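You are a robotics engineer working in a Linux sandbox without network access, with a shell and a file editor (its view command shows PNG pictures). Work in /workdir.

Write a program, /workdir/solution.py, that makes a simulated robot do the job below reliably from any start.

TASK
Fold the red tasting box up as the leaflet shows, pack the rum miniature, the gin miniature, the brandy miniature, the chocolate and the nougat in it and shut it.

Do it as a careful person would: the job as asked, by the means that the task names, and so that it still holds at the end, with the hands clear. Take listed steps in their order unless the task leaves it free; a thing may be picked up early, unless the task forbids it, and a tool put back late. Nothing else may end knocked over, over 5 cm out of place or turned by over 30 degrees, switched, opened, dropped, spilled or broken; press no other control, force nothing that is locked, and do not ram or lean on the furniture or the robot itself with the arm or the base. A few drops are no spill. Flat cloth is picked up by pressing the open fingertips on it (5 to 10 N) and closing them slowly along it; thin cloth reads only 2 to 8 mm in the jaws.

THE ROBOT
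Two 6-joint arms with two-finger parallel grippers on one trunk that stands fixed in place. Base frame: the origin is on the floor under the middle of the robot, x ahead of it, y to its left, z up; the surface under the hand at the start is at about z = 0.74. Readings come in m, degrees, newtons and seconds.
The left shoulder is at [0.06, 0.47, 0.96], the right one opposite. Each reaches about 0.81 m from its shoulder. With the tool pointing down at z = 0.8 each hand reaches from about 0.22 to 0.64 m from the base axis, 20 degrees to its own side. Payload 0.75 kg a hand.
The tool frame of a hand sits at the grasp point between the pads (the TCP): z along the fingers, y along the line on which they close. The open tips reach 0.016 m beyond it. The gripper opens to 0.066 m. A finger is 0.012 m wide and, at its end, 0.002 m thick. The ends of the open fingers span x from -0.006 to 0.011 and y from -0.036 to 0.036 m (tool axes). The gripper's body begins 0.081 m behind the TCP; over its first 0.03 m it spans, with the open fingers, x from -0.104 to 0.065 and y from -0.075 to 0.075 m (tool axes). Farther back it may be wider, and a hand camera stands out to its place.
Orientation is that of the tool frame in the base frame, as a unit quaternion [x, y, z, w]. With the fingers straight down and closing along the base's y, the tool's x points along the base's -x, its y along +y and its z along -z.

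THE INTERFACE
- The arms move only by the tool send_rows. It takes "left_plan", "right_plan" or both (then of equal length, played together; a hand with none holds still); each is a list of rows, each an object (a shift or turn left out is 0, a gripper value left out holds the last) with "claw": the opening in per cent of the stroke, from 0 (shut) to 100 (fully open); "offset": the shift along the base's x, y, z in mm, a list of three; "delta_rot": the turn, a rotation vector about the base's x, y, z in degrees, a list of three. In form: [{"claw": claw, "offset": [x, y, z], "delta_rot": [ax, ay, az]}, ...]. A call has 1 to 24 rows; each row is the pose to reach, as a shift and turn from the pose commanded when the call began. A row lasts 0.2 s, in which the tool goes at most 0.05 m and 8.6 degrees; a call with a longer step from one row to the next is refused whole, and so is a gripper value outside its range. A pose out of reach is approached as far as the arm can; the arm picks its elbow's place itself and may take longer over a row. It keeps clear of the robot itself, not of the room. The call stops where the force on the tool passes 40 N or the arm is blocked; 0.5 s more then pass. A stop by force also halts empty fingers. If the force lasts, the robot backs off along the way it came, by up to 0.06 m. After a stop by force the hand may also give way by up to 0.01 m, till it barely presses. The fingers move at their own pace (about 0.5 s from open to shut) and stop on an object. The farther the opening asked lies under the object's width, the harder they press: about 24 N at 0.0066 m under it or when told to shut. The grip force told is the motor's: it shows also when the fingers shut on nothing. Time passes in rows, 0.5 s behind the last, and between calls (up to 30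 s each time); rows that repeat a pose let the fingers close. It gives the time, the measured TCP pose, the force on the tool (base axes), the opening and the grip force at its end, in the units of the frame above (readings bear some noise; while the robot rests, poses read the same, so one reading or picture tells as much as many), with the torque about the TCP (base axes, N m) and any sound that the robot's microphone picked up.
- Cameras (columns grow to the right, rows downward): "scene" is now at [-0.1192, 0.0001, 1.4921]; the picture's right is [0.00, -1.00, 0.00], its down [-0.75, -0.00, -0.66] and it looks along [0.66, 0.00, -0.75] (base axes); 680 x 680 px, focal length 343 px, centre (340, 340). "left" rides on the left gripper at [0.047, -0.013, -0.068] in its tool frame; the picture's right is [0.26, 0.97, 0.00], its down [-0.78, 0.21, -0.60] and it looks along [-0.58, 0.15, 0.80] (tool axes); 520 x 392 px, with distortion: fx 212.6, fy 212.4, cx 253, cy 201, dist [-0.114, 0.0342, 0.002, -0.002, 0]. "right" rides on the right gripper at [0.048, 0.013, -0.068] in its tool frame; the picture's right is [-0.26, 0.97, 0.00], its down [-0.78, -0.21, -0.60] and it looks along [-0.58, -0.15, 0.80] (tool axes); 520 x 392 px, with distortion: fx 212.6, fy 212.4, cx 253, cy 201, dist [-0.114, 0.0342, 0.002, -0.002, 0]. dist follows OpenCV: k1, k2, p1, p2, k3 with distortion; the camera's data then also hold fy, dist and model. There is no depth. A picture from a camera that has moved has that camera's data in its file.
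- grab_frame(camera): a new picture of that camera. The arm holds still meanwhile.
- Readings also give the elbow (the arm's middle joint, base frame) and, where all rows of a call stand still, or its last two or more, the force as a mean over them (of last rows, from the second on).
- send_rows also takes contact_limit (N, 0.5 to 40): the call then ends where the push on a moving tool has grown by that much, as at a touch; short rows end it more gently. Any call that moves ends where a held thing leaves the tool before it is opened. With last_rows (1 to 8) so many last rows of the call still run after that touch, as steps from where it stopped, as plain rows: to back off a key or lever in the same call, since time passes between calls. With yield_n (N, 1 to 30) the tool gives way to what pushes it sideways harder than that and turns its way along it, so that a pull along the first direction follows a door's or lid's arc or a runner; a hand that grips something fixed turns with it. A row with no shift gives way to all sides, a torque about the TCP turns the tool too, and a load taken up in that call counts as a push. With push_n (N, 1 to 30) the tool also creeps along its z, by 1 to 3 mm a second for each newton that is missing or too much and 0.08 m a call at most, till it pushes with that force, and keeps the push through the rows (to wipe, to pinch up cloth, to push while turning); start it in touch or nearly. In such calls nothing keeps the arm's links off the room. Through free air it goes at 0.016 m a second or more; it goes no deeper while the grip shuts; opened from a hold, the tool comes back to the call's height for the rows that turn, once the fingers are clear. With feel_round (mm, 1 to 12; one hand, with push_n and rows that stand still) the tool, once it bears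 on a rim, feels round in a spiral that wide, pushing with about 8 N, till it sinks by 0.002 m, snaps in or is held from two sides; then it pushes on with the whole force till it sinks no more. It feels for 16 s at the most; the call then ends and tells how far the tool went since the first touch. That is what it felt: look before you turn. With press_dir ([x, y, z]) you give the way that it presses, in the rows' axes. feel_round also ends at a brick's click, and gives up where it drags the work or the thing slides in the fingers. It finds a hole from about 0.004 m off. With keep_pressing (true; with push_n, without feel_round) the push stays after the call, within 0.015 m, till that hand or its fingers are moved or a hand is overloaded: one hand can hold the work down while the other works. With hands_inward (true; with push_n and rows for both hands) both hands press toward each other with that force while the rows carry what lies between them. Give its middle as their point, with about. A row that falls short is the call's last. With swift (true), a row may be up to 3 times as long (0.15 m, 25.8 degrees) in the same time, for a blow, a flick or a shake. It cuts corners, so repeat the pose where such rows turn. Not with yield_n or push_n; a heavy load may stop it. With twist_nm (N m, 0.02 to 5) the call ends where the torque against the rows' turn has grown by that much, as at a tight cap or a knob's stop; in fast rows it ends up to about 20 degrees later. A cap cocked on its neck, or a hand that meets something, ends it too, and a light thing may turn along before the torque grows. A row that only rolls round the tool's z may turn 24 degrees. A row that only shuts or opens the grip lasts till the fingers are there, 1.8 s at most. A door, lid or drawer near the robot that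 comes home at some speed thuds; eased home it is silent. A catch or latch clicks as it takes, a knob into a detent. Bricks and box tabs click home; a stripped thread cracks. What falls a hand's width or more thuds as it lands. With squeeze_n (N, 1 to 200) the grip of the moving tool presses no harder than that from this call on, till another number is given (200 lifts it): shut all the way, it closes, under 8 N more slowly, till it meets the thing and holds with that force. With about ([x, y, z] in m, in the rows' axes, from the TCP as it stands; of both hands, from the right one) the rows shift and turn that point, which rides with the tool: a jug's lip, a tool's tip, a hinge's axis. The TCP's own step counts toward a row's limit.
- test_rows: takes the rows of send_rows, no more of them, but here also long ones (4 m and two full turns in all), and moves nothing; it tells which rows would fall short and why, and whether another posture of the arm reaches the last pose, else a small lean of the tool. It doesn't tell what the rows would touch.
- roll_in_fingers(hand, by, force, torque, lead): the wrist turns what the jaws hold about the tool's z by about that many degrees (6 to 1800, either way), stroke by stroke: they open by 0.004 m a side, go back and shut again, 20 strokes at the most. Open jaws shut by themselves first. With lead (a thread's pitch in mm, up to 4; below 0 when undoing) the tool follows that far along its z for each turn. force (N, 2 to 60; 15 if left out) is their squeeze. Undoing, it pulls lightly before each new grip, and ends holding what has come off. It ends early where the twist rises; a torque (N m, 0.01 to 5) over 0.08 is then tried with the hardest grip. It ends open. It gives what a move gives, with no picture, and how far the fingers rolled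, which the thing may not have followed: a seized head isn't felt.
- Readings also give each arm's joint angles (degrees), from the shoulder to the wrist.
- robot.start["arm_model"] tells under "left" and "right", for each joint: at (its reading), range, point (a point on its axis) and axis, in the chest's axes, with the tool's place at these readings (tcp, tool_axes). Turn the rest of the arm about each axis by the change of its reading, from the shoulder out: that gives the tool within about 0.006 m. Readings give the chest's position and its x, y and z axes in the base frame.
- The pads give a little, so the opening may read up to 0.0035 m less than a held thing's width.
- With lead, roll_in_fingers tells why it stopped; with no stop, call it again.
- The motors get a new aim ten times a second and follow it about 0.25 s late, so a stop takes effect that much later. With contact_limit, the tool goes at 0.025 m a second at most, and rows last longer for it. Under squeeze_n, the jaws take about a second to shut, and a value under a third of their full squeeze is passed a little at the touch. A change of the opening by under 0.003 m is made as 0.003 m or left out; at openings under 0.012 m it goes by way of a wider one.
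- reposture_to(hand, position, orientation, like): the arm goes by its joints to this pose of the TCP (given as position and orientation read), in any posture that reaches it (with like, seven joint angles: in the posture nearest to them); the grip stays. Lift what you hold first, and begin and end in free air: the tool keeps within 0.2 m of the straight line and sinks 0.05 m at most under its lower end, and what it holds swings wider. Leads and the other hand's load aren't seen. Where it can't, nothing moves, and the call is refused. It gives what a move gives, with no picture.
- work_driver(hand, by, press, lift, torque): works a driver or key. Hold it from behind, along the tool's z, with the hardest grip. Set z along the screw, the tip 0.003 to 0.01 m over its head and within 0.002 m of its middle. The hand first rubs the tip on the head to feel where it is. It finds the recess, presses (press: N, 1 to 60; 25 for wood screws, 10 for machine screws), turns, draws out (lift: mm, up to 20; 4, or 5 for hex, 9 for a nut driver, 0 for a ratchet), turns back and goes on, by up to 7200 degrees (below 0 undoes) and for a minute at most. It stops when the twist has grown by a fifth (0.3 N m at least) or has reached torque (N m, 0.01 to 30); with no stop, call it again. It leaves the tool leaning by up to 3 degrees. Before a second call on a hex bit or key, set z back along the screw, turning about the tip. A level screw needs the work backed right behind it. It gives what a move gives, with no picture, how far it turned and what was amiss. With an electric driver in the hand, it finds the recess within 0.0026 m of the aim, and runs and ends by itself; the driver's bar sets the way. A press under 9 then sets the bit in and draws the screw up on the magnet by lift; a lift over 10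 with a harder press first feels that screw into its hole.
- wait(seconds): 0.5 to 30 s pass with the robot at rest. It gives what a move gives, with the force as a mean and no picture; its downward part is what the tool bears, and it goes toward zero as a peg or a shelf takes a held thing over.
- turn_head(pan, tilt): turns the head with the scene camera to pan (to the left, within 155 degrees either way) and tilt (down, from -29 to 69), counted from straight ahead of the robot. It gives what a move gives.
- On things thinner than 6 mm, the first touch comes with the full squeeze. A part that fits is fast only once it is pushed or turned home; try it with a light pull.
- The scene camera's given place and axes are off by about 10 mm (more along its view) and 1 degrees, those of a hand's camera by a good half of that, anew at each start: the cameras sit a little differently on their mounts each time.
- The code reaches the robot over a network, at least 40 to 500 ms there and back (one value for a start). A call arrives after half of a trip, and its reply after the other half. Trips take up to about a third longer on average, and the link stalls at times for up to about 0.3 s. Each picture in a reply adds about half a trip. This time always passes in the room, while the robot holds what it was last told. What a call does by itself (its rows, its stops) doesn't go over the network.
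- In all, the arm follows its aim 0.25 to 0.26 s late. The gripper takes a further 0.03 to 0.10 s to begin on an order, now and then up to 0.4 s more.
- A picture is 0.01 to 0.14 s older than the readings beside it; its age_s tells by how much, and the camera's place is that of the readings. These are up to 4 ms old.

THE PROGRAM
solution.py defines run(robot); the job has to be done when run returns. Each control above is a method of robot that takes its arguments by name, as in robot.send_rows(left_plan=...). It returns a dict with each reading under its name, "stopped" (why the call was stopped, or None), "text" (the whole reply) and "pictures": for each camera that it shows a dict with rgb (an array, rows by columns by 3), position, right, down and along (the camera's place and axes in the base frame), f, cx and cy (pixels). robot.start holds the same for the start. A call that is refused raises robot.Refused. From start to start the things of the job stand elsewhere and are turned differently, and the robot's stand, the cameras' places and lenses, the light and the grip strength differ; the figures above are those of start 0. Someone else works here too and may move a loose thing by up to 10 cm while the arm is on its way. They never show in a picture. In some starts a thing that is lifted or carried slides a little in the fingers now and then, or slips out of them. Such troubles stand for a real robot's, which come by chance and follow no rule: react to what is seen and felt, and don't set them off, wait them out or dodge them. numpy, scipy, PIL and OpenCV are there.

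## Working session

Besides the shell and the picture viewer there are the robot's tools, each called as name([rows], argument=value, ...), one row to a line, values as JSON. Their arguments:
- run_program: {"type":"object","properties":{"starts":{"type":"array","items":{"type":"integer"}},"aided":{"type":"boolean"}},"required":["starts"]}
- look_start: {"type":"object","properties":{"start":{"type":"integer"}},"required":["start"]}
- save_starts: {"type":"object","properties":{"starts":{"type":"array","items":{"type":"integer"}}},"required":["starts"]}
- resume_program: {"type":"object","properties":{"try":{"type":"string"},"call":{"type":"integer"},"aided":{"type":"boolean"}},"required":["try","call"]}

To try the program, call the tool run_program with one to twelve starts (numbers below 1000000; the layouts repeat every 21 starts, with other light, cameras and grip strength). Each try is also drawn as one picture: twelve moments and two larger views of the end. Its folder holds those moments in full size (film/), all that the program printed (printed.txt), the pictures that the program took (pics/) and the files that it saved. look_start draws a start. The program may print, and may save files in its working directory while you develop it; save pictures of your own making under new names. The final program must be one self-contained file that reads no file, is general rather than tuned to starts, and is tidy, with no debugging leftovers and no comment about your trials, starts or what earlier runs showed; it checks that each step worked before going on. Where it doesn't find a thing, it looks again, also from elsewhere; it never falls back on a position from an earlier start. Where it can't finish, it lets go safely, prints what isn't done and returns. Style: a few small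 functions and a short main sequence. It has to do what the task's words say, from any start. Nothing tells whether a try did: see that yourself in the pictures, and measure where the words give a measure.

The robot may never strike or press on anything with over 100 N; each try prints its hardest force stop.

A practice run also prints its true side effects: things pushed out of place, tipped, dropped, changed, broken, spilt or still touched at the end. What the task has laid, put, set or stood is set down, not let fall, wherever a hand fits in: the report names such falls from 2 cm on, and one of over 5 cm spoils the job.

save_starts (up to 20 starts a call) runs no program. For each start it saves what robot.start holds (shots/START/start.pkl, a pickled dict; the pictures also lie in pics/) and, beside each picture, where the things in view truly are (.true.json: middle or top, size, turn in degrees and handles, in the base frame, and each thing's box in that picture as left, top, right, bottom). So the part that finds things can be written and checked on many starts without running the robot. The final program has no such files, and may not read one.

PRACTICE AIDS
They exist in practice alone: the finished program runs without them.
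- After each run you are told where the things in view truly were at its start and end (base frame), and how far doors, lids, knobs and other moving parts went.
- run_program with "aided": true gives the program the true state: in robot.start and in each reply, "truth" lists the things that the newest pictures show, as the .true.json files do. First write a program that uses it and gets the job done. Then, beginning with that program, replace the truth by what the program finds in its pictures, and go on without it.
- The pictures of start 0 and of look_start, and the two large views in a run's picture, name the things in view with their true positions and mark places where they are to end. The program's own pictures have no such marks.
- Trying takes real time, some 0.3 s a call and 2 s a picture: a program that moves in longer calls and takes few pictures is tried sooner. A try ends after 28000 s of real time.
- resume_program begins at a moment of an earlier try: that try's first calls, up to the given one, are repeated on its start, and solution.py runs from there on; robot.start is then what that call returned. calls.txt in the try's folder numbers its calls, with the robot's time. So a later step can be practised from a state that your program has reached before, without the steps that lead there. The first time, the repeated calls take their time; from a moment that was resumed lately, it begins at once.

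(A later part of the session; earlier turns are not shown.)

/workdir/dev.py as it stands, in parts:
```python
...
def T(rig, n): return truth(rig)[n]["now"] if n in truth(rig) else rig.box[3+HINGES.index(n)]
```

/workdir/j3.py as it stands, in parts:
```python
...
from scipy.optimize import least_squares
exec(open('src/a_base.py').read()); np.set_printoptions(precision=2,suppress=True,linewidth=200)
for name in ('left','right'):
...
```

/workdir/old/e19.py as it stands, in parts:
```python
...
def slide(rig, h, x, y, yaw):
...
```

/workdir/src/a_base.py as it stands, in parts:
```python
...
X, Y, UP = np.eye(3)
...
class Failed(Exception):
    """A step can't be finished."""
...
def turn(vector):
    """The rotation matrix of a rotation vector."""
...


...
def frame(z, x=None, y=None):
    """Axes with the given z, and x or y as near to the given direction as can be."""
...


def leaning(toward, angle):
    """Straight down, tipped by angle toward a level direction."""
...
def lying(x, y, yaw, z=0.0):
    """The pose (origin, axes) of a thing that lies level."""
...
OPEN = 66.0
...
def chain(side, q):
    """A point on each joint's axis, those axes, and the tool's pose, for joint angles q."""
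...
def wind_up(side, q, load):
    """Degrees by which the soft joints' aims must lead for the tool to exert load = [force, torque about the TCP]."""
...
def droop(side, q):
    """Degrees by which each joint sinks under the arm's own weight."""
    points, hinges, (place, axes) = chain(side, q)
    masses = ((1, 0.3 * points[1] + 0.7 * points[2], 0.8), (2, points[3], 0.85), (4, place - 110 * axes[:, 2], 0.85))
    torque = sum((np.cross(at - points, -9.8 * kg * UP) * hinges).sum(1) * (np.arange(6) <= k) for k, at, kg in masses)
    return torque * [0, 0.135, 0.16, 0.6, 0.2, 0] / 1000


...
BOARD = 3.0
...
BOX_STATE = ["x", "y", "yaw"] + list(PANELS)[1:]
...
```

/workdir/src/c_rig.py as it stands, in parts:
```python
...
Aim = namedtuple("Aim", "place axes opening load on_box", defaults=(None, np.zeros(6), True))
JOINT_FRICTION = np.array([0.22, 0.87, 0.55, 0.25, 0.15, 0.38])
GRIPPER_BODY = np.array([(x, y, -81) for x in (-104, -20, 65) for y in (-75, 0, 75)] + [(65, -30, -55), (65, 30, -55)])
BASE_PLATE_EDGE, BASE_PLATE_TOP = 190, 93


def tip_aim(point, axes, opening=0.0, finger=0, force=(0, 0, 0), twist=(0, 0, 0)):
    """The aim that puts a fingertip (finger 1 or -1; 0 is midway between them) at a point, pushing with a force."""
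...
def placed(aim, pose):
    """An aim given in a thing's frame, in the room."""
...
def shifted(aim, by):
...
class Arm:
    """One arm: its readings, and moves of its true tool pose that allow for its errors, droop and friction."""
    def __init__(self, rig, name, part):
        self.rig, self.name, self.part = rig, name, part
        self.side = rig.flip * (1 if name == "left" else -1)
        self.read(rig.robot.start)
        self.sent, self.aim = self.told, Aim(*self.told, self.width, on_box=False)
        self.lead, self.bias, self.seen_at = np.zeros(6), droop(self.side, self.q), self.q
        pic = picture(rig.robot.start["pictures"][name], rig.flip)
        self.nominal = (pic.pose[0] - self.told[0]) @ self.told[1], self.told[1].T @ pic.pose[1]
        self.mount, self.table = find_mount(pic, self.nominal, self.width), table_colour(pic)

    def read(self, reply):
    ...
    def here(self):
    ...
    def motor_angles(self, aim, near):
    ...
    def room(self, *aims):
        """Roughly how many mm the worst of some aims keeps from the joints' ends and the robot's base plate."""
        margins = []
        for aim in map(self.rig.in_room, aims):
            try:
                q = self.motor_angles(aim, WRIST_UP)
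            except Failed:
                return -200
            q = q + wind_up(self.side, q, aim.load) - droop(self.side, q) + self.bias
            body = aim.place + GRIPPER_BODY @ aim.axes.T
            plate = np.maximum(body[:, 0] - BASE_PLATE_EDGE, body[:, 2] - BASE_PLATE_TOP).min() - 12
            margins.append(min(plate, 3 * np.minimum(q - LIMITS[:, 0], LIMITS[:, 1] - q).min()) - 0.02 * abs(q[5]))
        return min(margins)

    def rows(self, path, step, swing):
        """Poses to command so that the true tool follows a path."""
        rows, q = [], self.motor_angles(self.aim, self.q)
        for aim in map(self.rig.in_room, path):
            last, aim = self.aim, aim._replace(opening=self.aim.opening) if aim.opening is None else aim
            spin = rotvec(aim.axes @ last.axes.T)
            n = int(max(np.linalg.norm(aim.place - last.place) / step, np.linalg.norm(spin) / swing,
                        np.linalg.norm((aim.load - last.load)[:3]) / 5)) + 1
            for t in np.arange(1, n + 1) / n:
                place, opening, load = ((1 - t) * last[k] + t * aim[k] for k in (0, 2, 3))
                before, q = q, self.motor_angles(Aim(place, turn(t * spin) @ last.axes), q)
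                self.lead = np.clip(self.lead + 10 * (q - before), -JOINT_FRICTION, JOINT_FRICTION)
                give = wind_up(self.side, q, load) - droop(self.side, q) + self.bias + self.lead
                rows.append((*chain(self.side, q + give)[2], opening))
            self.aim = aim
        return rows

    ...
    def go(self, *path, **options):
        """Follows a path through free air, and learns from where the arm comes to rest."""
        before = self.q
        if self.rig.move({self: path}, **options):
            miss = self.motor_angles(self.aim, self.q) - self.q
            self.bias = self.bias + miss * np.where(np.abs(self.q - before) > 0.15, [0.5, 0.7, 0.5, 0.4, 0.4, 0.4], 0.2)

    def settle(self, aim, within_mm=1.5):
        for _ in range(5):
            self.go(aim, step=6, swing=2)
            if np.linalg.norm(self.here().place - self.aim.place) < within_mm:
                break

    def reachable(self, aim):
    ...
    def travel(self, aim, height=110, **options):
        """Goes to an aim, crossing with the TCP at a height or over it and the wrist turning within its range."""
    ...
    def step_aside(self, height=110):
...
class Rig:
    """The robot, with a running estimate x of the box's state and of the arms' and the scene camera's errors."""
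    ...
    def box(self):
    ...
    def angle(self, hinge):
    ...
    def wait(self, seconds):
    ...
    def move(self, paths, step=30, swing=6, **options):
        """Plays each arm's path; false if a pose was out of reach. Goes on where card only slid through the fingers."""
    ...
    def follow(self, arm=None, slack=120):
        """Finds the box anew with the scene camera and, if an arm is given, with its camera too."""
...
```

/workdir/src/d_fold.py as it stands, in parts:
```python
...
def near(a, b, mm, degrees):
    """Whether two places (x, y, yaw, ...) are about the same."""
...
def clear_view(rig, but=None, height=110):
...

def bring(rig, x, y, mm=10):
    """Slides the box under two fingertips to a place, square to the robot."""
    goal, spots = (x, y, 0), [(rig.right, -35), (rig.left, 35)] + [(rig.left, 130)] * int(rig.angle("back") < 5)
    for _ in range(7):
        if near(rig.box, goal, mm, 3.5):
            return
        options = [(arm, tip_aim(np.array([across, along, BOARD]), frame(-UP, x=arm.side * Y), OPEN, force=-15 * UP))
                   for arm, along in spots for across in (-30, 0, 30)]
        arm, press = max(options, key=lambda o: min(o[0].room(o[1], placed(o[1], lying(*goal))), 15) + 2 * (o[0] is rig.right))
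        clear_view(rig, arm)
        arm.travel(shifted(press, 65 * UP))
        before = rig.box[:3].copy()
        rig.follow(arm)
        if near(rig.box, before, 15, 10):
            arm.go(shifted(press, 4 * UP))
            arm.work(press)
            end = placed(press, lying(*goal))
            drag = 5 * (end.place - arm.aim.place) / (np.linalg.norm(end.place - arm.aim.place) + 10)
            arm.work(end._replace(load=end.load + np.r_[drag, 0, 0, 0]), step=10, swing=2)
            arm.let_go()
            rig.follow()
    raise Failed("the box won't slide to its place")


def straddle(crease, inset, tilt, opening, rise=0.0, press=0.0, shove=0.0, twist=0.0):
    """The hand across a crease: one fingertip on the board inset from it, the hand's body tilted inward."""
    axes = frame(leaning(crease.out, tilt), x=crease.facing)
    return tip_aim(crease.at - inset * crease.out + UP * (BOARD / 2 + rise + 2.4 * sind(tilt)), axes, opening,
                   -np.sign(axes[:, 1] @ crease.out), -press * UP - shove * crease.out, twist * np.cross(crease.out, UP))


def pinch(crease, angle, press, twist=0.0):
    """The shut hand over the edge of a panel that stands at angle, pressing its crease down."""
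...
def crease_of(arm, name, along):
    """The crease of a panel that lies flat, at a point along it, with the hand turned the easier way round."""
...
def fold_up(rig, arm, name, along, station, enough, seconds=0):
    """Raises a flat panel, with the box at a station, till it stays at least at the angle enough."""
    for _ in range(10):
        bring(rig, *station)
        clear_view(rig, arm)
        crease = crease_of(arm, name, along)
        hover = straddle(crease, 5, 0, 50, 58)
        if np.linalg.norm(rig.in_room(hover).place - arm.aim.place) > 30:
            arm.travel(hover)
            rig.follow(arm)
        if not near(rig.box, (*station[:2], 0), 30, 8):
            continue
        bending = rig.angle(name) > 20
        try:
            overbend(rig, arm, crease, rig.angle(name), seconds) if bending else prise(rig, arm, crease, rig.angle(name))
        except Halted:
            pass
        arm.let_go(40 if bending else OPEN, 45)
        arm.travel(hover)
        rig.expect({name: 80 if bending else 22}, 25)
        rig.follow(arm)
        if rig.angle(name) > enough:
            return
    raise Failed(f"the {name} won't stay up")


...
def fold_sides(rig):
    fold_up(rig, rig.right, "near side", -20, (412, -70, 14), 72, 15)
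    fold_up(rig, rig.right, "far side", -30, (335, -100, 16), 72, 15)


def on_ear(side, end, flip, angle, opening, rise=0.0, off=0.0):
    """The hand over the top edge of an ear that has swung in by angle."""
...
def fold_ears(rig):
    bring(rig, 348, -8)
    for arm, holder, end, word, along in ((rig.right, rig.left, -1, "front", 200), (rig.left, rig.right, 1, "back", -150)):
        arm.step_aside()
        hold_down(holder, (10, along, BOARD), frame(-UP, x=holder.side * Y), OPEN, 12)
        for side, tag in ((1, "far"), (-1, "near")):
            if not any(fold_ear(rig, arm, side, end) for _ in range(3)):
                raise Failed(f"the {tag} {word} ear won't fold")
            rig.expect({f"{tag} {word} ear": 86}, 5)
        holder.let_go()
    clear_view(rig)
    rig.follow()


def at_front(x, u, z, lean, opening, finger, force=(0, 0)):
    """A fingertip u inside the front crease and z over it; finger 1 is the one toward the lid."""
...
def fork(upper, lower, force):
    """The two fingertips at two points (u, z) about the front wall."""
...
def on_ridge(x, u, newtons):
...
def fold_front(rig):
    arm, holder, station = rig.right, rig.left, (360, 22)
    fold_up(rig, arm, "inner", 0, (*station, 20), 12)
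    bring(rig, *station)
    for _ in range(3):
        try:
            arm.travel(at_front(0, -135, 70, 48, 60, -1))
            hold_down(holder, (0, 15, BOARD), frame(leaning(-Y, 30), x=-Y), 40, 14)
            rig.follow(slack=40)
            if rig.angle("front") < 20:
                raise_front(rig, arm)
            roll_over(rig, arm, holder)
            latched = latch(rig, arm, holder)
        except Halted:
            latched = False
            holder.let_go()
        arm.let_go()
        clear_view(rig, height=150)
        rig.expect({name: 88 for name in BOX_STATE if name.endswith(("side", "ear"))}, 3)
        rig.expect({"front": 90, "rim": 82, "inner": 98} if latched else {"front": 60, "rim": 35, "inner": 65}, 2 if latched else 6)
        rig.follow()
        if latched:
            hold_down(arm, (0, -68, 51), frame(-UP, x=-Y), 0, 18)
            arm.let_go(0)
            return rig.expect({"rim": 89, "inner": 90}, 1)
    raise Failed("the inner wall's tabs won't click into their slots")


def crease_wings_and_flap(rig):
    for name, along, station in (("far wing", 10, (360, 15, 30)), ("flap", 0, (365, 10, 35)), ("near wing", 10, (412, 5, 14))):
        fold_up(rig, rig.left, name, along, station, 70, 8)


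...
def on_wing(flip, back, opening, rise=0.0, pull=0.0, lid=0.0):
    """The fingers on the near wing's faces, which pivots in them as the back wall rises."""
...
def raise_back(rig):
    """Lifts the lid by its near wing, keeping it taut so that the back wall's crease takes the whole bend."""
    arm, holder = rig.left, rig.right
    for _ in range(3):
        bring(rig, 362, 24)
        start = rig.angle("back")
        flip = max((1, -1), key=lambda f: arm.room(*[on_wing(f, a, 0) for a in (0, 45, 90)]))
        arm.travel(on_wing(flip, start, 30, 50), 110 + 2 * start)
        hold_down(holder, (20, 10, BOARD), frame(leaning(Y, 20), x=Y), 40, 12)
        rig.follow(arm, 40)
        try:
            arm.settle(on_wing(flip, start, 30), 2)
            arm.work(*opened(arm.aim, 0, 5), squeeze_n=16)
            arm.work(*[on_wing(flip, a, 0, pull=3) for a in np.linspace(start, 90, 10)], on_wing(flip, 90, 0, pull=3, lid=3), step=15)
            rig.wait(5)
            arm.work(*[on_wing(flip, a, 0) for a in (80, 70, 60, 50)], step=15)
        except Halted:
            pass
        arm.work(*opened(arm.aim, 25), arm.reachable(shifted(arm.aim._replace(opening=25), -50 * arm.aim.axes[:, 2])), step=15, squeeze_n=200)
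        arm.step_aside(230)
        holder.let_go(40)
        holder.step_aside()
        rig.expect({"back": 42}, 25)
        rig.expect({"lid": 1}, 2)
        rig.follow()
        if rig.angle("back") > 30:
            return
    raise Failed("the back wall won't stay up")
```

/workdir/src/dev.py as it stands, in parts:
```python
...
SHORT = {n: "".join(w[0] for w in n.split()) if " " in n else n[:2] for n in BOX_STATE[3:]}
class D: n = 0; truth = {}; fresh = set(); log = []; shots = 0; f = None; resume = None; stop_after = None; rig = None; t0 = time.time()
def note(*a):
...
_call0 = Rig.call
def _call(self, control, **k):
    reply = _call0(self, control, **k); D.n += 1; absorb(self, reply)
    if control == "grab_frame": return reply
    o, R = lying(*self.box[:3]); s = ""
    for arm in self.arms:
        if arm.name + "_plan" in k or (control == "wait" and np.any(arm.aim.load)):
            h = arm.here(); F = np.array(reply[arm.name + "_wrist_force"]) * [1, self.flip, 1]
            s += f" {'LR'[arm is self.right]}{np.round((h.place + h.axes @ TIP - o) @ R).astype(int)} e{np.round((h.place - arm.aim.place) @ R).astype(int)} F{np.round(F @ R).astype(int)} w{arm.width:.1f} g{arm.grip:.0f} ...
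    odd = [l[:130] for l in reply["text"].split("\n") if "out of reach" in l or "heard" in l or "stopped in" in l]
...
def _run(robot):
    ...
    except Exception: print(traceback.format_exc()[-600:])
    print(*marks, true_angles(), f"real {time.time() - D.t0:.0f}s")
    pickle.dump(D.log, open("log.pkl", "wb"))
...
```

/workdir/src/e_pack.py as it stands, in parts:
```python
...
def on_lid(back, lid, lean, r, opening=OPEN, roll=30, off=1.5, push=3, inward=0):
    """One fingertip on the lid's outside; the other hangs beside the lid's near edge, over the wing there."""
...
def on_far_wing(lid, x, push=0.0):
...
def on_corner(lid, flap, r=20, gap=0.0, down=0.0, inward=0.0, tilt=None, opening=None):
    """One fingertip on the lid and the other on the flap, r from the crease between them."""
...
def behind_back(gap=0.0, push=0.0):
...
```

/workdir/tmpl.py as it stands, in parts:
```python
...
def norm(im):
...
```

```bash
cd /workdir && python3 - <<'E'
import re
p='src/c_rig.py'; s=open(p).read()
s=s.replace("JOINT_FRICTION = np.array([0.22, 0.87, 0.55, 0.25, 0.15, 0.38])","JOINT_FRICTION = np.array([0.2, 0.75, 0.4, 0.08, 0.08, 0.28])")
s=s.replace("""        self.sent, self.aim = self.told, Aim(*self.told, self.width, on_box=False)
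        self.lead, self.bias, self.seen_at = np.zeros(6), droop(self.side, self.q), self.q
""","""        self.sent = chain(self.side, self.q - droop(self.side, self.q))[2][0], frame(-UP, x=-X)
        self.aim, self.lead, self.seen_at = Aim(*self.told, self.width, on_box=False), np.zeros(6), self.q
""")
s=s.replace("q = q + wind_up(self.side, q, aim.load) - droop(self.side, q) + self.bias","q = q + wind_up(self.side, q, aim.load) - droop(self.side, q)")
s=s.replace("""                give = wind_up(self.side, q, load) - droop(self.side, q) + self.bias + self.lead
                rows.append((*chain(self.side, q + give)[2], opening))""","""                self.ordered = q + wind_up(self.side, q, load) - droop(self.side, q) + self.lead
                rows.append((*chain(self.side, self.ordered)[2], opening))""")
s=s.replace("""            self.bias = self.bias + miss * np.where(np.abs(self.q - before) > 0.15, [0.5, 0.7, 0.5, 0.4, 0.4, 0.4], 0.2)
""","""            self.sent = chain(self.side, self.ordered - miss * np.where(np.abs(self.q - before) > 0.15, GAIN[0], GAIN[1]))[2]
""")
s=s.replace("""        for _ in range(5):
            self.go(aim, step=6, swing=2)
            if np.linalg.norm(self.here().place - self.aim.place) < within_mm:
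                break
""","""        for _ in range(4):
            self.go(aim, step=6, swing=2)
            if np.linalg.norm(self.here().place - self.aim.place) < within_mm:
                break
            self.lead = np.clip(self.lead + GAIN[2] * (self.motor_angles(self.aim, self.q) - self.q), -JOINT_FRICTION, JOINT_FRICTION)
""")
s=s.replace("BASE_PLATE_EDGE, BASE_PLATE_TOP = 190, 93","BASE_PLATE_EDGE, BASE_PLATE_TOP = 190, 93\nGAIN = [0.5, 0.2, 3]")
open(p,'w').write(s)
p='src/a_base.py'; s=open(p).read()
s=s.replace("[0, 0.135, 0.16, 0.6, 0.2, 0]","[0, 0.125, 0.19, 0.6, 0.2, 0]"); open(p,'w').write(s)
E
cat > x1.py <<'E'
def exp(rig):
    for arm in rig.arms: arm.step_aside()
    for g in ([0.5,0.2,0],[0.5,0.2,3],[0.3,0.3,2],[0.7,0.4,1.5]):
        GAIN[:] = g; rng = np.random.default_rng(1); E = []
        for arm in rig.arms:
            for k in range(7):
                aim = Aim(np.array([rng.uniform(300,430), arm.side*rng.uniform(30,150), 45]), frame(leaning(turn(UP*rng.uniform(0,360))@X, rng.choice([0,0,20])), x=turn(UP*arm.side*rng.uniform(70,200))@X), 50, on_box=False)
                if arm.room(aim) < 5: continue
                arm.travel(shifted(aim, 50*UP)); e = [np.linalg.norm(arm.here().place - arm.aim.place)]
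                for i in range(4):
                    arm.go(aim, step=6, swing=2); e.append(np.linalg.norm(arm.here().place - arm.aim.place))
                    arm.lead = np.clip(arm.lead + GAIN[2] * (arm.motor_angles(arm.aim, arm.q) - arm.q), -JOINT_FRICTION, JOINT_FRICTION)
                rig.wait(2); e.append(np.linalg.norm(arm.here().place - arm.aim.place)); E.append(e)
            arm.step_aside()
        E = np.array(E); print(g, len(E), "mean", E.mean(0), "max", E.max(0), "best by 4", np.sort(E[:,1:5].min(1))[-4:])
STEPS = (("x", exp),)
E
./mk "$(cat x1.py)"
```

```text
(no output)
```

run_program(starts=[8], aided=true)

```text
start 8: the program ran to its end; ended at 636 s after 346 calls; force stops 0; side effects: none; picture: runs/066_start8/film.png
truly, at the start (base frame, m): red tasting box middle [0.461, -0.058, 0.741], turned 7.0 degrees; rum miniature middle [0.403, -0.472, 0.75], turned -166.0 degrees; red tasting box inside top [0.46, -0.056, 0.743], turned 7.0 degrees; gin miniature middle [0.594, -0.274, 0.75], turned -63.0 degrees; brandy miniature middle [0.32, -0.268, 0.75], turned 177.0 degrees; chocolate middle [0.566, 0.335, 0.749], turned 4.0 degrees; nougat middle [0.46, 0.41, 0.749], turned 108.0 degrees; red tasting box left front ear middle [0.348, -0.175, 0.741], turned to -0.0 degrees (shut 90.0, open 0.0); red tasting box left back ear middle [0.324, 0.026, 0.741], turned to 0.0 degrees (shut 90.0, open 0.0); red tasting box left lid wing middle [0.322, 0.126, 0.741], turned to 0.0 degrees (shut 90.0, open 0.0); red tasting box inner wall middle [0.479, -0.212, 0.741], turned to -0.0 degrees (shut 90.0, open 0.0); red tasting box wall top middle [0.476, -0.185, 0.741], turned to -0.0 degrees (shut 90.0, open 0.0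); red tasting box back wall middle [0.449, 0.042, 0.741], turned to -0.0 degrees (shut 90.0, open 0.0); red tasting box lid middle [0.437, 0.137, 0.741], turned to 0.0 degrees (shut 90.0, open 0.0); red tasting box front wall middle [0.473, -0.158, 0.741], turned to -0.0 degrees (shut 90.0, open 0.0); red tasting box left side middle [0.336, -0.073, 0.741], turned to 0.0 degrees (shut 90.0, open 0.0)
truly, at the end (base frame, m): red tasting box middle [0.461, -0.058, 0.741], turned 7.0 degrees; rum miniature middle [0.403, -0.472, 0.75], turned -166.0 degrees; red tasting box inside top [0.46, -0.056, 0.743], turned 7.0 degrees; gin miniature middle [0.594, -0.274, 0.75], turned -63.0 degrees; brandy miniature middle [0.32, -0.268, 0.75], turned 177.0 degrees; chocolate middle [0.566, 0.335, 0.749], turned 4.0 degrees; nougat middle [0.46, 0.41, 0.749], turned 108.0 degrees; red tasting box lid flap middle [0.426, 0.227, 0.741], turned to 0.0 degrees (shut 90.0, open 0.0); red tasting box left front ear middle [0.348, -0.175, 0.741], turned to -0.0 degrees (shut 90.0, open 0.0); red tasting box inner wall middle [0.479, -0.212, 0.741], turned to -0.0 degrees (shut 90.0, open 0.0); red tasting box wall top middle [0.476, -0.185, 0.741], turned to -0.0 degrees (shut 90.0, open 0.0); red tasting box front wall middle [0.473, -0.158, 0.741], turned to -0.0 degrees (shut 90.0, open 0.0); red tasting box left lid wing middle [0.322, 0.126, 0.741], turned to 0.0 degrees (shut 90.0, open 0.0); red tasting box lid middle [0.437, 0.137, 0.741], turned to 0.0 degrees (shut 90.0, open 0.0); red tasting box left side middle [0.336, -0.073, 0.741], turned to 0.0 degrees (shut 90.0, open 0.0); red tasting box right lid wing middle [0.551, 0.154, 0.741], turned to 0.0 degrees (shut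 90.0, open 0.0)
truly, parts that move: red tasting box left front ear turns from 90 (shut) to 0 (open) degrees: -0 at the start, -0 to -0 on the way, -0 at the end; red tasting box left back ear turns from 90 (shut) to 0 (open) degrees: 0 at the start, 0 to 0 on the way, 0 at the end; red tasting box left lid wing turns from 90 (shut) to 0 (open) degrees: 0 at the start, 0 to 0 on the way, 0 at the end; red tasting box inner wall turns from 90 (shut) to 0 (open) degrees: -0 at the start, -0 to -0 on the way, -0 at the end; red tasting box wall top turns from 90 (shut) to 0 (open) degrees: -0 at the start, -0 to -0 on the way, -0 at the end; red tasting box back wall turns from 90 (shut) to 0 (open) degrees: -0 at the start, -0 to -0 on the way, -0 at the end; red tasting box lid turns from 90 (shut) to 0 (open) degrees: 0 at the start, 0 to 0 on the way, 0 at the end; red tasting box front wall turns from 90 (shut) to 0 (open) degrees: -0 at the start, -0 to -0 on the way, -0 at the end
[0.5, 0.2, 0] 14 mean [3.3 2.1 1.9 2.6 2.5 2.6] max [5.7 3.6 3.8 4.7 5.4 4.8] best by 4 [2.1 2.5 2.7 3.2]
[0.5, 0.2, 3] 14 mean [2.5 1.8 1.7 1.7 1.4 1.1] max [7.  4.5 4.2 3.6 2.7 2.4] best by 4 [1.2 1.3 1.5 1.6]
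[0.3, 0.3, 2] 14 mean [2.6 2.  1.5 1.8 1.7 1.6] max [7.5 3.1 2.5 3.9 3.1 2.9] best by 4 [1.1 1.4 1.7 2.2]
[0.7, 0.4, 1.5] 14 mean [3.3 2.5 1.9 1.5 1.7 1.7] max [4.7 4.1 3.4 3.6 4.  3.6] best by 4 [1.5 1.5 1.8 2.2]
DONE
0@0  real 306s
```

```bash
cd /workdir
python3 - <<'E'
p='src/c_rig.py'; s=open(p).read()
s=s.replace("\nGAIN = [0.5, 0.2, 3]","").replace("GAIN[0], GAIN[1]","0.5, 0.2").replace("for _ in range(4):\n            self.go(aim, step=6","for _ in range(5):\n            self.go(aim, step=6")
s=s.replace("""            self.lead = np.clip(self.lead + GAIN[2] * (self.motor_angles(self.aim, self.q) - self.q), -JOINT_FRICTION, JOINT_FRICTION)
""","""            self.lead = np.clip(self.lead + 3 * self.miss(), -JOINT_FRICTION, JOINT_FRICTION)
""")
s=s.replace("""            miss = self.motor_angles(self.aim, self.q) - self.q
            self.sent = chain(self.side, self.ordered - miss * np.where(np.abs(self.q - before) > 0.15, 0.5, 0.2))[2]
""","""            self.sent = chain(self.side, self.ordered - self.miss() * np.where(np.abs(self.q - before) > 0.15, 0.5, 0.2))[2]

    def miss(self):
        return self.motor_angles(self.aim, self.q) - self.q
""")
open(p,'w').write(s)
p='src/d_fold.py'; s=open(p).read()
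a=s.index("def bring("); b=s.index("def straddle(")
s=s[:a]+'''def best_press(rig, arm, goal):
    """Where a hand can best press on the box all the way to a goal, and how much room it has there."""
    alongs = (215,) if arm is rig.left else (-35, -150) if rig.angle("inner") < 5 else (-35,)
    presses = [tip_aim(np.array([across, along, BOARD]), frame(-UP, x=arm.side * Y), OPEN, force=-15 * UP)
               for along in alongs for across in (0, -25, 25, -50, 50)]
    return max(((min(arm.room(press, placed(press, lying(*goal))), 15), press) for press in presses), key=lambda o: o[0])


def bring(rig, x, y, mm=10, degrees=4):
    """Slides the box under the fingertips to a place, square to the robot."""
    for _ in range(7):
        if near(rig.box, (x, y, 0), mm, degrees):
            return
        before, mm = rig.box[:3].copy(), min(mm, 10)
        goal = before + 1.1 * ([x, y, 0] - before)
        options = {arm: best_press(rig, arm, goal) for arm in rig.arms}
        enough = min(0, max(room for room, _ in options.values()))
        presses = {arm: press for arm, (room, press) in options.items() if room >= enough}
        for arm in rig.arms:
            arm.travel(shifted(presses[arm], 65 * UP)) if arm in presses else arm.step_aside()
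        rig.follow(next(iter(presses)))
        if near(rig.box, before, 15, 10):
            rig.move({arm: [shifted(press, 4 * UP), shifted(press, 3 * UP), press] for arm, press in presses.items()}, step=20)
            rig.move({arm: [placed(press, lying(*((1 - t) * before + t * goal))) for t in np.linspace(0.1, 1, 10)]
                      for arm, press in presses.items()})
            rig.move({arm: [shifted(arm.here(), 3 * UP), shifted(arm.here(), 65 * UP)] for arm in presses}, step=15)
            rig.follow()
    raise Failed("the box won't slide to its place")


'''+s[b:]
s=s.replace("bending = rig.angle(name) > 20","bending = rig.angle(name) > 27")
s=s.replace("""        bring(rig, *station)
        clear_view(rig, arm)
        crease""","""        bring(rig, *station, 7)
        clear_view(rig, arm)
        crease""")
s=s.replace("if not near(rig.box, (*station[:2], 0), 30, 8):","if not near(rig.box, (*station[:2], 0), station[2] + 5, 9):")
open(p,'w').write(s)
E
cat > st.py <<'E'
import numpy as np
exec(''.join(open(f'src/{n}.py').read() for n in ('a_base','b_see','c_rig','d_fold','e_pack')))
class R: pass
rig=Rig.__new__(Rig); rig.x=np.zeros(len(BOX_STATE)+24); rig.flip=1; n=len(BOX_STATE); rig.arms=[]
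for k,(name,side) in enumerate((('left',1),('right',-1))):
    a=Arm.__new__(Arm); a.rig,a.name,a.side,a.part=rig,name,side,slice(n+9*k,n+9*k+9); rig.arms.append(a)
rig.left,rig.right=rig.arms
def table(title,f,cx,cy,yaws=(0,),span=40,d=20):
    print(title)
    for dy in range(-span,span+1,d):
        row=[]
        for yaw in yaws:
            for dx in range(-span,span+1,d):
                rig.x[:3]=cx+dx,cy+dy,yaw; row.append(f'{f():4.0f}')
            row.append(' |')
        print(f'y{cy+dy:5d}',*row)
def stroke(arm,name,along):
    c=crease_of(arm,name,along)
    return arm.room(straddle(c,5,-3,57,press=20),straddle(c,0,42,45,press=21,shove=5),*([pinch(c,137,7,200)] if name!='inner' else []),straddle(c,5,0,50,58))
if __name__=='__main__':
  for arm,name,along,st in ((rig.right,'near side',-20,(412,-70)),(rig.right,'far side',-30,(335,-100)),(rig.right,'inner',0,(360,22)),(rig.left,'far wing',10,(360,15)),(rig.left,'flap',0,(365,10)),(rig.left,'near wing',10,(412,5))):
    table(f'{name} x={st[0]}±40, yaw -7|0|7',lambda:stroke(arm,name,along),*st,yaws=(-7,0,7))
E
python3 st.py
```

```text
near side x=412±40, yaw -7|0|7
y -110  -11  -11   -4   16   13  |  -11  -11    4   20    7  |  -11  -11   -1   17    3  |
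y  -90  -11  -11   -4   16    2  |  -11  -11    5   10   -2  |  -11  -11   -1    7  -11  |
y  -70  -11  -11   -4    5  -14  |  -11  -11    5   -3  -19  |  -11  -11   -1   -7 -200  |
y  -50  -11  -11   -4  -10  -30  |  -11  -11   -1  -24 -200  |  -11  -11  -10  -33 -200  |
y  -30  -11  -11   -9 -200 -200  |  -11  -11  -23 -200 -200  |  -11  -11 -200 -200 -200  |
far side x=335±40, yaw -7|0|7
y -140   46   59   72   63   54  |   55   73   65   56   47  |   52   67   59   49   39  |
y -120   46   59   66   57   48  |   55   67   59   50   39  |   52   60   52   42   30  |
y -100   46   59   60   51   40  |   55   60   52   42   31  |   52   53   44   33   20  |
y  -80   38   58   52   43   32  |   55   53   44   33   21  |   52   45   35   23    8  |
y  -60   38   53   44   34   22  |   53   44   35   23    8  |   45   35   24   10  -12  |
inner x=360±40, yaw -7|0|7
y  -18   29   38   31   25   17  |   44   38   33   26   17  |   44   38   33   26   17  |
y    2   29   27   20   13    2  |   34   27   22   13    2  |   34   27   22   13    3  |
y   22   22   14    7   -4  -21  |   22   16    8   -4  -20  |   22   17    8   -3  -19  |
y   42    7   -3  -13 -200 -200  |    7    0  -13 -200 -200  |    7    0  -12  -37 -200  |
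y   62  -13  -32 -200 -200 -200  |  -11  -30 -200 -200 -200  |  -10  -28 -200 -200 -200  |
far wing x=360±40, yaw -7|0|7
y  -25   62   53   43   31   16  |   76   69   61   51   40  |   45   58   76   68   59  |
y   -5   68   59   49   38   25  |   76   75   66   57   47  |   45   58   78   73   64  |
y   15   73   65   55   45   33  |   76   80   71   62   53  |   45   65   78   77   69  |
y   35   78   70   61   51   39  |   76   84   76   67   58  |   45   65   78   82   73  |
y   55   83   74   66   56   45  |   76   88   80   71   62  |   44   64   78   85   77  |
flap x=365±40, yaw -7|0|7
y  -30   57   52   46   40   32  |   61   56   50   45   39  |   16   37   53   48   41  |
y  -10   64   59   54   47   41  |   61   63   57   52   45  |   17   37   57   55   49  |
y   10   71   66   60   55   48  |   61   69   64   58   52  |   17   37   57   62   56  |
y   30   77   72   67   61   55  |   61   75   70   65   59  |   17   37   57   68   62  |
y   50   77   77   72   67   61  |   61   80   75   70   65  |   17   37   57   73   68  |
near wing x=412±40, yaw -7|0|7
y  -35  -11    6   26   19    5  |  -11  -11    9   29   24  |  -14  -11  -11   -3   17  |
y  -15  -12    6   26   26   14  |  -11  -11    9   29   31  |  -14  -11  -11   -3   17  |
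y    5  -12    6   26   33   21  |  -11  -11    9   28   37  |  -14  -11  -11   -3   17  |
y   25  -12    6   26   38   27  |  -11  -11    8   28   42  |  -14  -11  -11   -3   17  |
y   45  -12    6   26   43   33  |  -11  -11    8   28   46  |  -14  -11  -11   -3   17  |
```

```bash
cd /workdir && cat > st2.py <<'E'
from st import *
L,Rr=rig.left,rig.right
def ears(arm,end): return min(max(arm.room(*[on_ear(side,end,f,a,0) for a in range(0,151,15)],on_ear(side,end,f,0,34,45,5)) for f in (1,-1)) for side in (1,-1))
def hold(arm,p,axes,o,n): a=tip_aim(np.array(p,float),axes,o,force=-n*UP); return arm.room(a,shifted(a,80*UP))
table('front ears x=348',lambda:min(ears(Rr,-1),hold(L,(10,200,3),frame(-UP,x=Y),66,12)),348,-8,(-4,0,4))
table('back ears',lambda:min(ears(L,1),hold(Rr,(10,-150,3),frame(-UP,x=-Y),66,12)),348,-8,(-4,0,4))
table('front R x=360',lambda:Rr.room(at_front(0,-112,3,48,60,-1),at_front(0,-5,50,55,60,-1,(5,0)),at_front(60,-12,36,65,42,-1,(6,0)),fork((33,58),(-7,34),(3,-9)),fork((22,38),(-9,28),(-3,-10)),fork((20,23),(-5,20),(0,-10)),fork((13,13),(-4,13),(0,-12))),360,22,(-4,0,4))
table('front L',lambda:min(hold(L,(0,15,3),frame(leaning(-Y,30),x=-Y),40,14),L.room(on_ridge(-72,4,33),shifted(on_ridge(-72,4,0),[-20,50,35]))),360,22,(-4,0,4))
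table('seat',lambda:hold(Rr,(0,-68,51),frame(-UP,x=-Y),0,18),360,22,(-4,0,4))
table('back L x=362',lambda:max(L.room(*[on_wing(f,a,0,pull=3) for a in (0,30,60,90)]) for f in (1,-1)),362,24,(-4,0,4))
table('back R',lambda:hold(Rr,(20,10,3),frame(leaning(Y,20),x=Y),40,12),362,24,(-4,0,4))
table('shut L',lambda:L.room(on_lid(42,0,68,150,roll=0,off=45),on_lid(42,0,68,92,roll=0),on_lid(75,6,52,107,roll=0),on_lid(90,22,22,116,roll=0),on_lid(90,32,10,112),on_lid(90,56,10,112),behind_back(push=4)),362,24,(-4,0,4))
table('shut R',lambda:min(hold(Rr,(0,-25,23),frame(leaning(Y,40),x=Y),0,10),Rr.room(on_far_wing(32,122),on_far_wing(56,99,2.5),on_corner(56,81,gap=6),on_corner(66,112,down=2,inward=4),on_corner(80,95,down=4,tilt=0,opening=45),on_corner(90,90,down=11,tilt=0,opening=45))),362,24,(-4,0,4))
E
python3 st2.py
```

```text
front ears x=348
y  -48   -3   -2    1   18   21  |   -2   -5    3   21   21  |   -5   -5    8   21   21  |
y  -28   -3   -2    3   18   21  |   -2   -3    3   21   21  |   -5   -5    8   21   21  |
y   -8   -3   -2    3   18   21  |   -2   -2    3   21   21  |   -5   -5    8   21   18  |
y   12   -3   -2    3   18   16  |   -2   -2    3   21   -4  |   -4   -5    8   17 -200  |
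y   32   -3   -2    3   14 -200  |   -2   -2    3  -11 -200  |   -3   -5    8 -200 -200  |
back ears
y  -48   -2   -5 -200 -200 -200  |   -2   -2   -9 -200 -200  |   -3   -2    3 -200 -200  |
y  -28   -3   -5    8 -200 -200  |   -2   -2    3    3 -200  |   -3   -2    3   18 -200  |
y   -8   -4   -5    8   21  -28  |   -2   -2    3   21    8  |   -3   -2    3   18   20  |
y   12   -5   -5    8   21   21  |   -2   -3    3   21   21  |   -3   -2    3   18   21  |
y   32   -5   -5    8   21   21  |   -2   -3    3   21   21  |   -3   -2    3   18   21  |
front R x=360
y  -18   36   56   67   59   50  |   56   71   63   55   45  |   64   67   59   50   40  |
y    2   36   56   58   50   40  |   56   62   54   45   34  |   64   58   50   40   29  |
y   22   36   56   49   39   28  |   56   53   44   34   21  |   56   48   39   28   14  |
y   42   36   47   38   27   12  |   50   42   32   20    3  |   46   37   26   12  -18  |
y   62   36   35   24   10  -38  |   39   29   17   -1 -200  |   34   23    9 -200 -200  |
front L
y  -18   11   23   26   18    9  |   11   23   16    6   -9  |   11   12    3  -17 -200  |
y    2   11   23   28   27   30  |   11   23   28   28   21  |   11   24   27   19   10  |
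y   22   11   23   28   28   31  |   11   23   28   28   34  |   11   24   28   28   30  |
y   42   11   23   28   27   31  |   11   23   28   28   34  |   11   24   28   28   35  |
y   62   11   23   28   27   31  |   11   23   28   28   34  |   11   24   28   28   35  |
seat
y  -18   42   54   74   86   79  |   42   62   82   85   78  |   42   60   80   83   76  |
y    2   42   54   74   78   70  |   42   62   82   76   69  |   42   60   80   74   67  |
y   22   42   54   74   68   60  |   42   62   74   67   58  |   42   60   72   65   56  |
y   42   42   54   65   57   49  |   42   62   63   56   47  |   42   60   62   54   44  |
y   62   43   54   54   45   34  |   42   59   52   43   28  |   42   58   50   41   20  |
back L x=362
y  -16   -2    5    5    5   19  |  -14   -2    5    5    6  |  -13  -14    2    2  -14  |
y    4   -2    5    5    5   19  |  -14   -2    5    5    9  |  -13  -14    2    5    5  |
y   24   -2    5    5    5   19  |  -14   -2    5    5    9  |  -13  -14    2    5    5  |
y   44   -2    5    5    5   19  |  -14   -2    5    5    9  |  -13  -14    2    5    5  |
y   64   -2    5    5    4   19  |  -14   -2    5    5    9  |  -14  -14    2    5    5  |
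back R
y  -16   54   72   67   60   53  |   62   71   65   58   51  |   60   69   63   56   48  |
y    4   54   65   59   52   44  |   62   63   57   50   42  |   60   61   55   47   39  |
y   24   54   56   50   43   34  |   60   54   48   40   32  |   59   52   46   38   29  |
y   44   53   47   40   32   23  |   51   45   38   29   19  |   49   43   35   26   16  |
y   64   43   36   29   19    8  |   41   34   26   16    3  |   39   31   23   12   -2  |
shut L
y  -16  -22   -2   18   31   31  |  -35  -23   -3   17   31  |  -35  -35  -28   -9   12  |
y    4  -23   -2   18   31   31  |  -35  -23   -3   17   31  |  -35  -35  -28   -9   12  |
y   24  -23   -2   18   31   31  |  -35  -23   -3   17   31  |  -35  -35  -28   -9   12  |
y   44  -23   -2   18   31   31  |  -35  -23   -3   17   31  |  -35  -35  -28   -9   12  |
y   64  -23   -2   18   31   31  |  -35  -23   -3   17   31  |  -35  -35  -28   -9   12  |
shut R
y  -16   32   52   71   77   69  |   43   63   82   75   65  |   47   67   77   66   54  |
y    4   31   51   71   68   60  |   43   63   73   65   56  |   47   67   70   59   46  |
y   24   31   51   67   58   48  |   43   63   64   55   42  |   47   67   60   50   31  |
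y   44   31   51   56   45   13  |   43   61   52   35   -5  |   46   58   49   24 -200  |
y   64   31   51   36   -0 -200  |   43   49   25  -27 -200  |   46   42   11 -200 -200  |
```

```bash
cd /workdir && sed -i 's/(412, -70, 14)/(425, -112, 14)/; s/(335, -100, 16)/(335, -100, 25)/; s/bring(rig, 348, -8)/bring(rig, 364, 4)/; s/station = rig.right, rig.left, (360, 22)/station = rig.right, rig.left, (368, 15)/; s/fold_up(rig, arm, "inner", 0, (\*station, 20), 12)/fold_up(rig, arm, "inner", 0, (360, 4, 18), 12)/; s/("near wing", 10, (412, 5, 14))/("near wing", 10, (432, 15, 16))/; s/bring(rig, 362, 24)/bring(rig, 385, 15)/' src/d_fold.py && python3 - <<'E'
p='src/d_fold.py'; s=open(p).read()
s=s.replace("""    for _ in range(3):
        bring(rig, 385, 15)
        start""","""    bring(rig, 385, 15)
    for _ in range(3):
        start""")
open(p,'w').write(s)
p='src/dev.py'; s=open(p).read()
s=s.replace("    reply = _call0(self, control, **k); D.n += 1;","    t = time.time(); reply = _call0(self, control, **k); D.T[control == 'grab_frame'] += time.time() - t; D.n += 1;")
s=s.replace("class D: n = 0;","class D: T = [0, 0]; n = 0;")
s=s.replace("""f"real {time.time() - D.t0:.0f}s")""","""f"real {time.time() - D.t0:.0f}s (moves {D.T[0]:.0f} pics {D.T[1]:.0f})")""")
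open(p,'w').write(s)
E
./mk 'D.stop_after=3'
```

```text
(no output)
```

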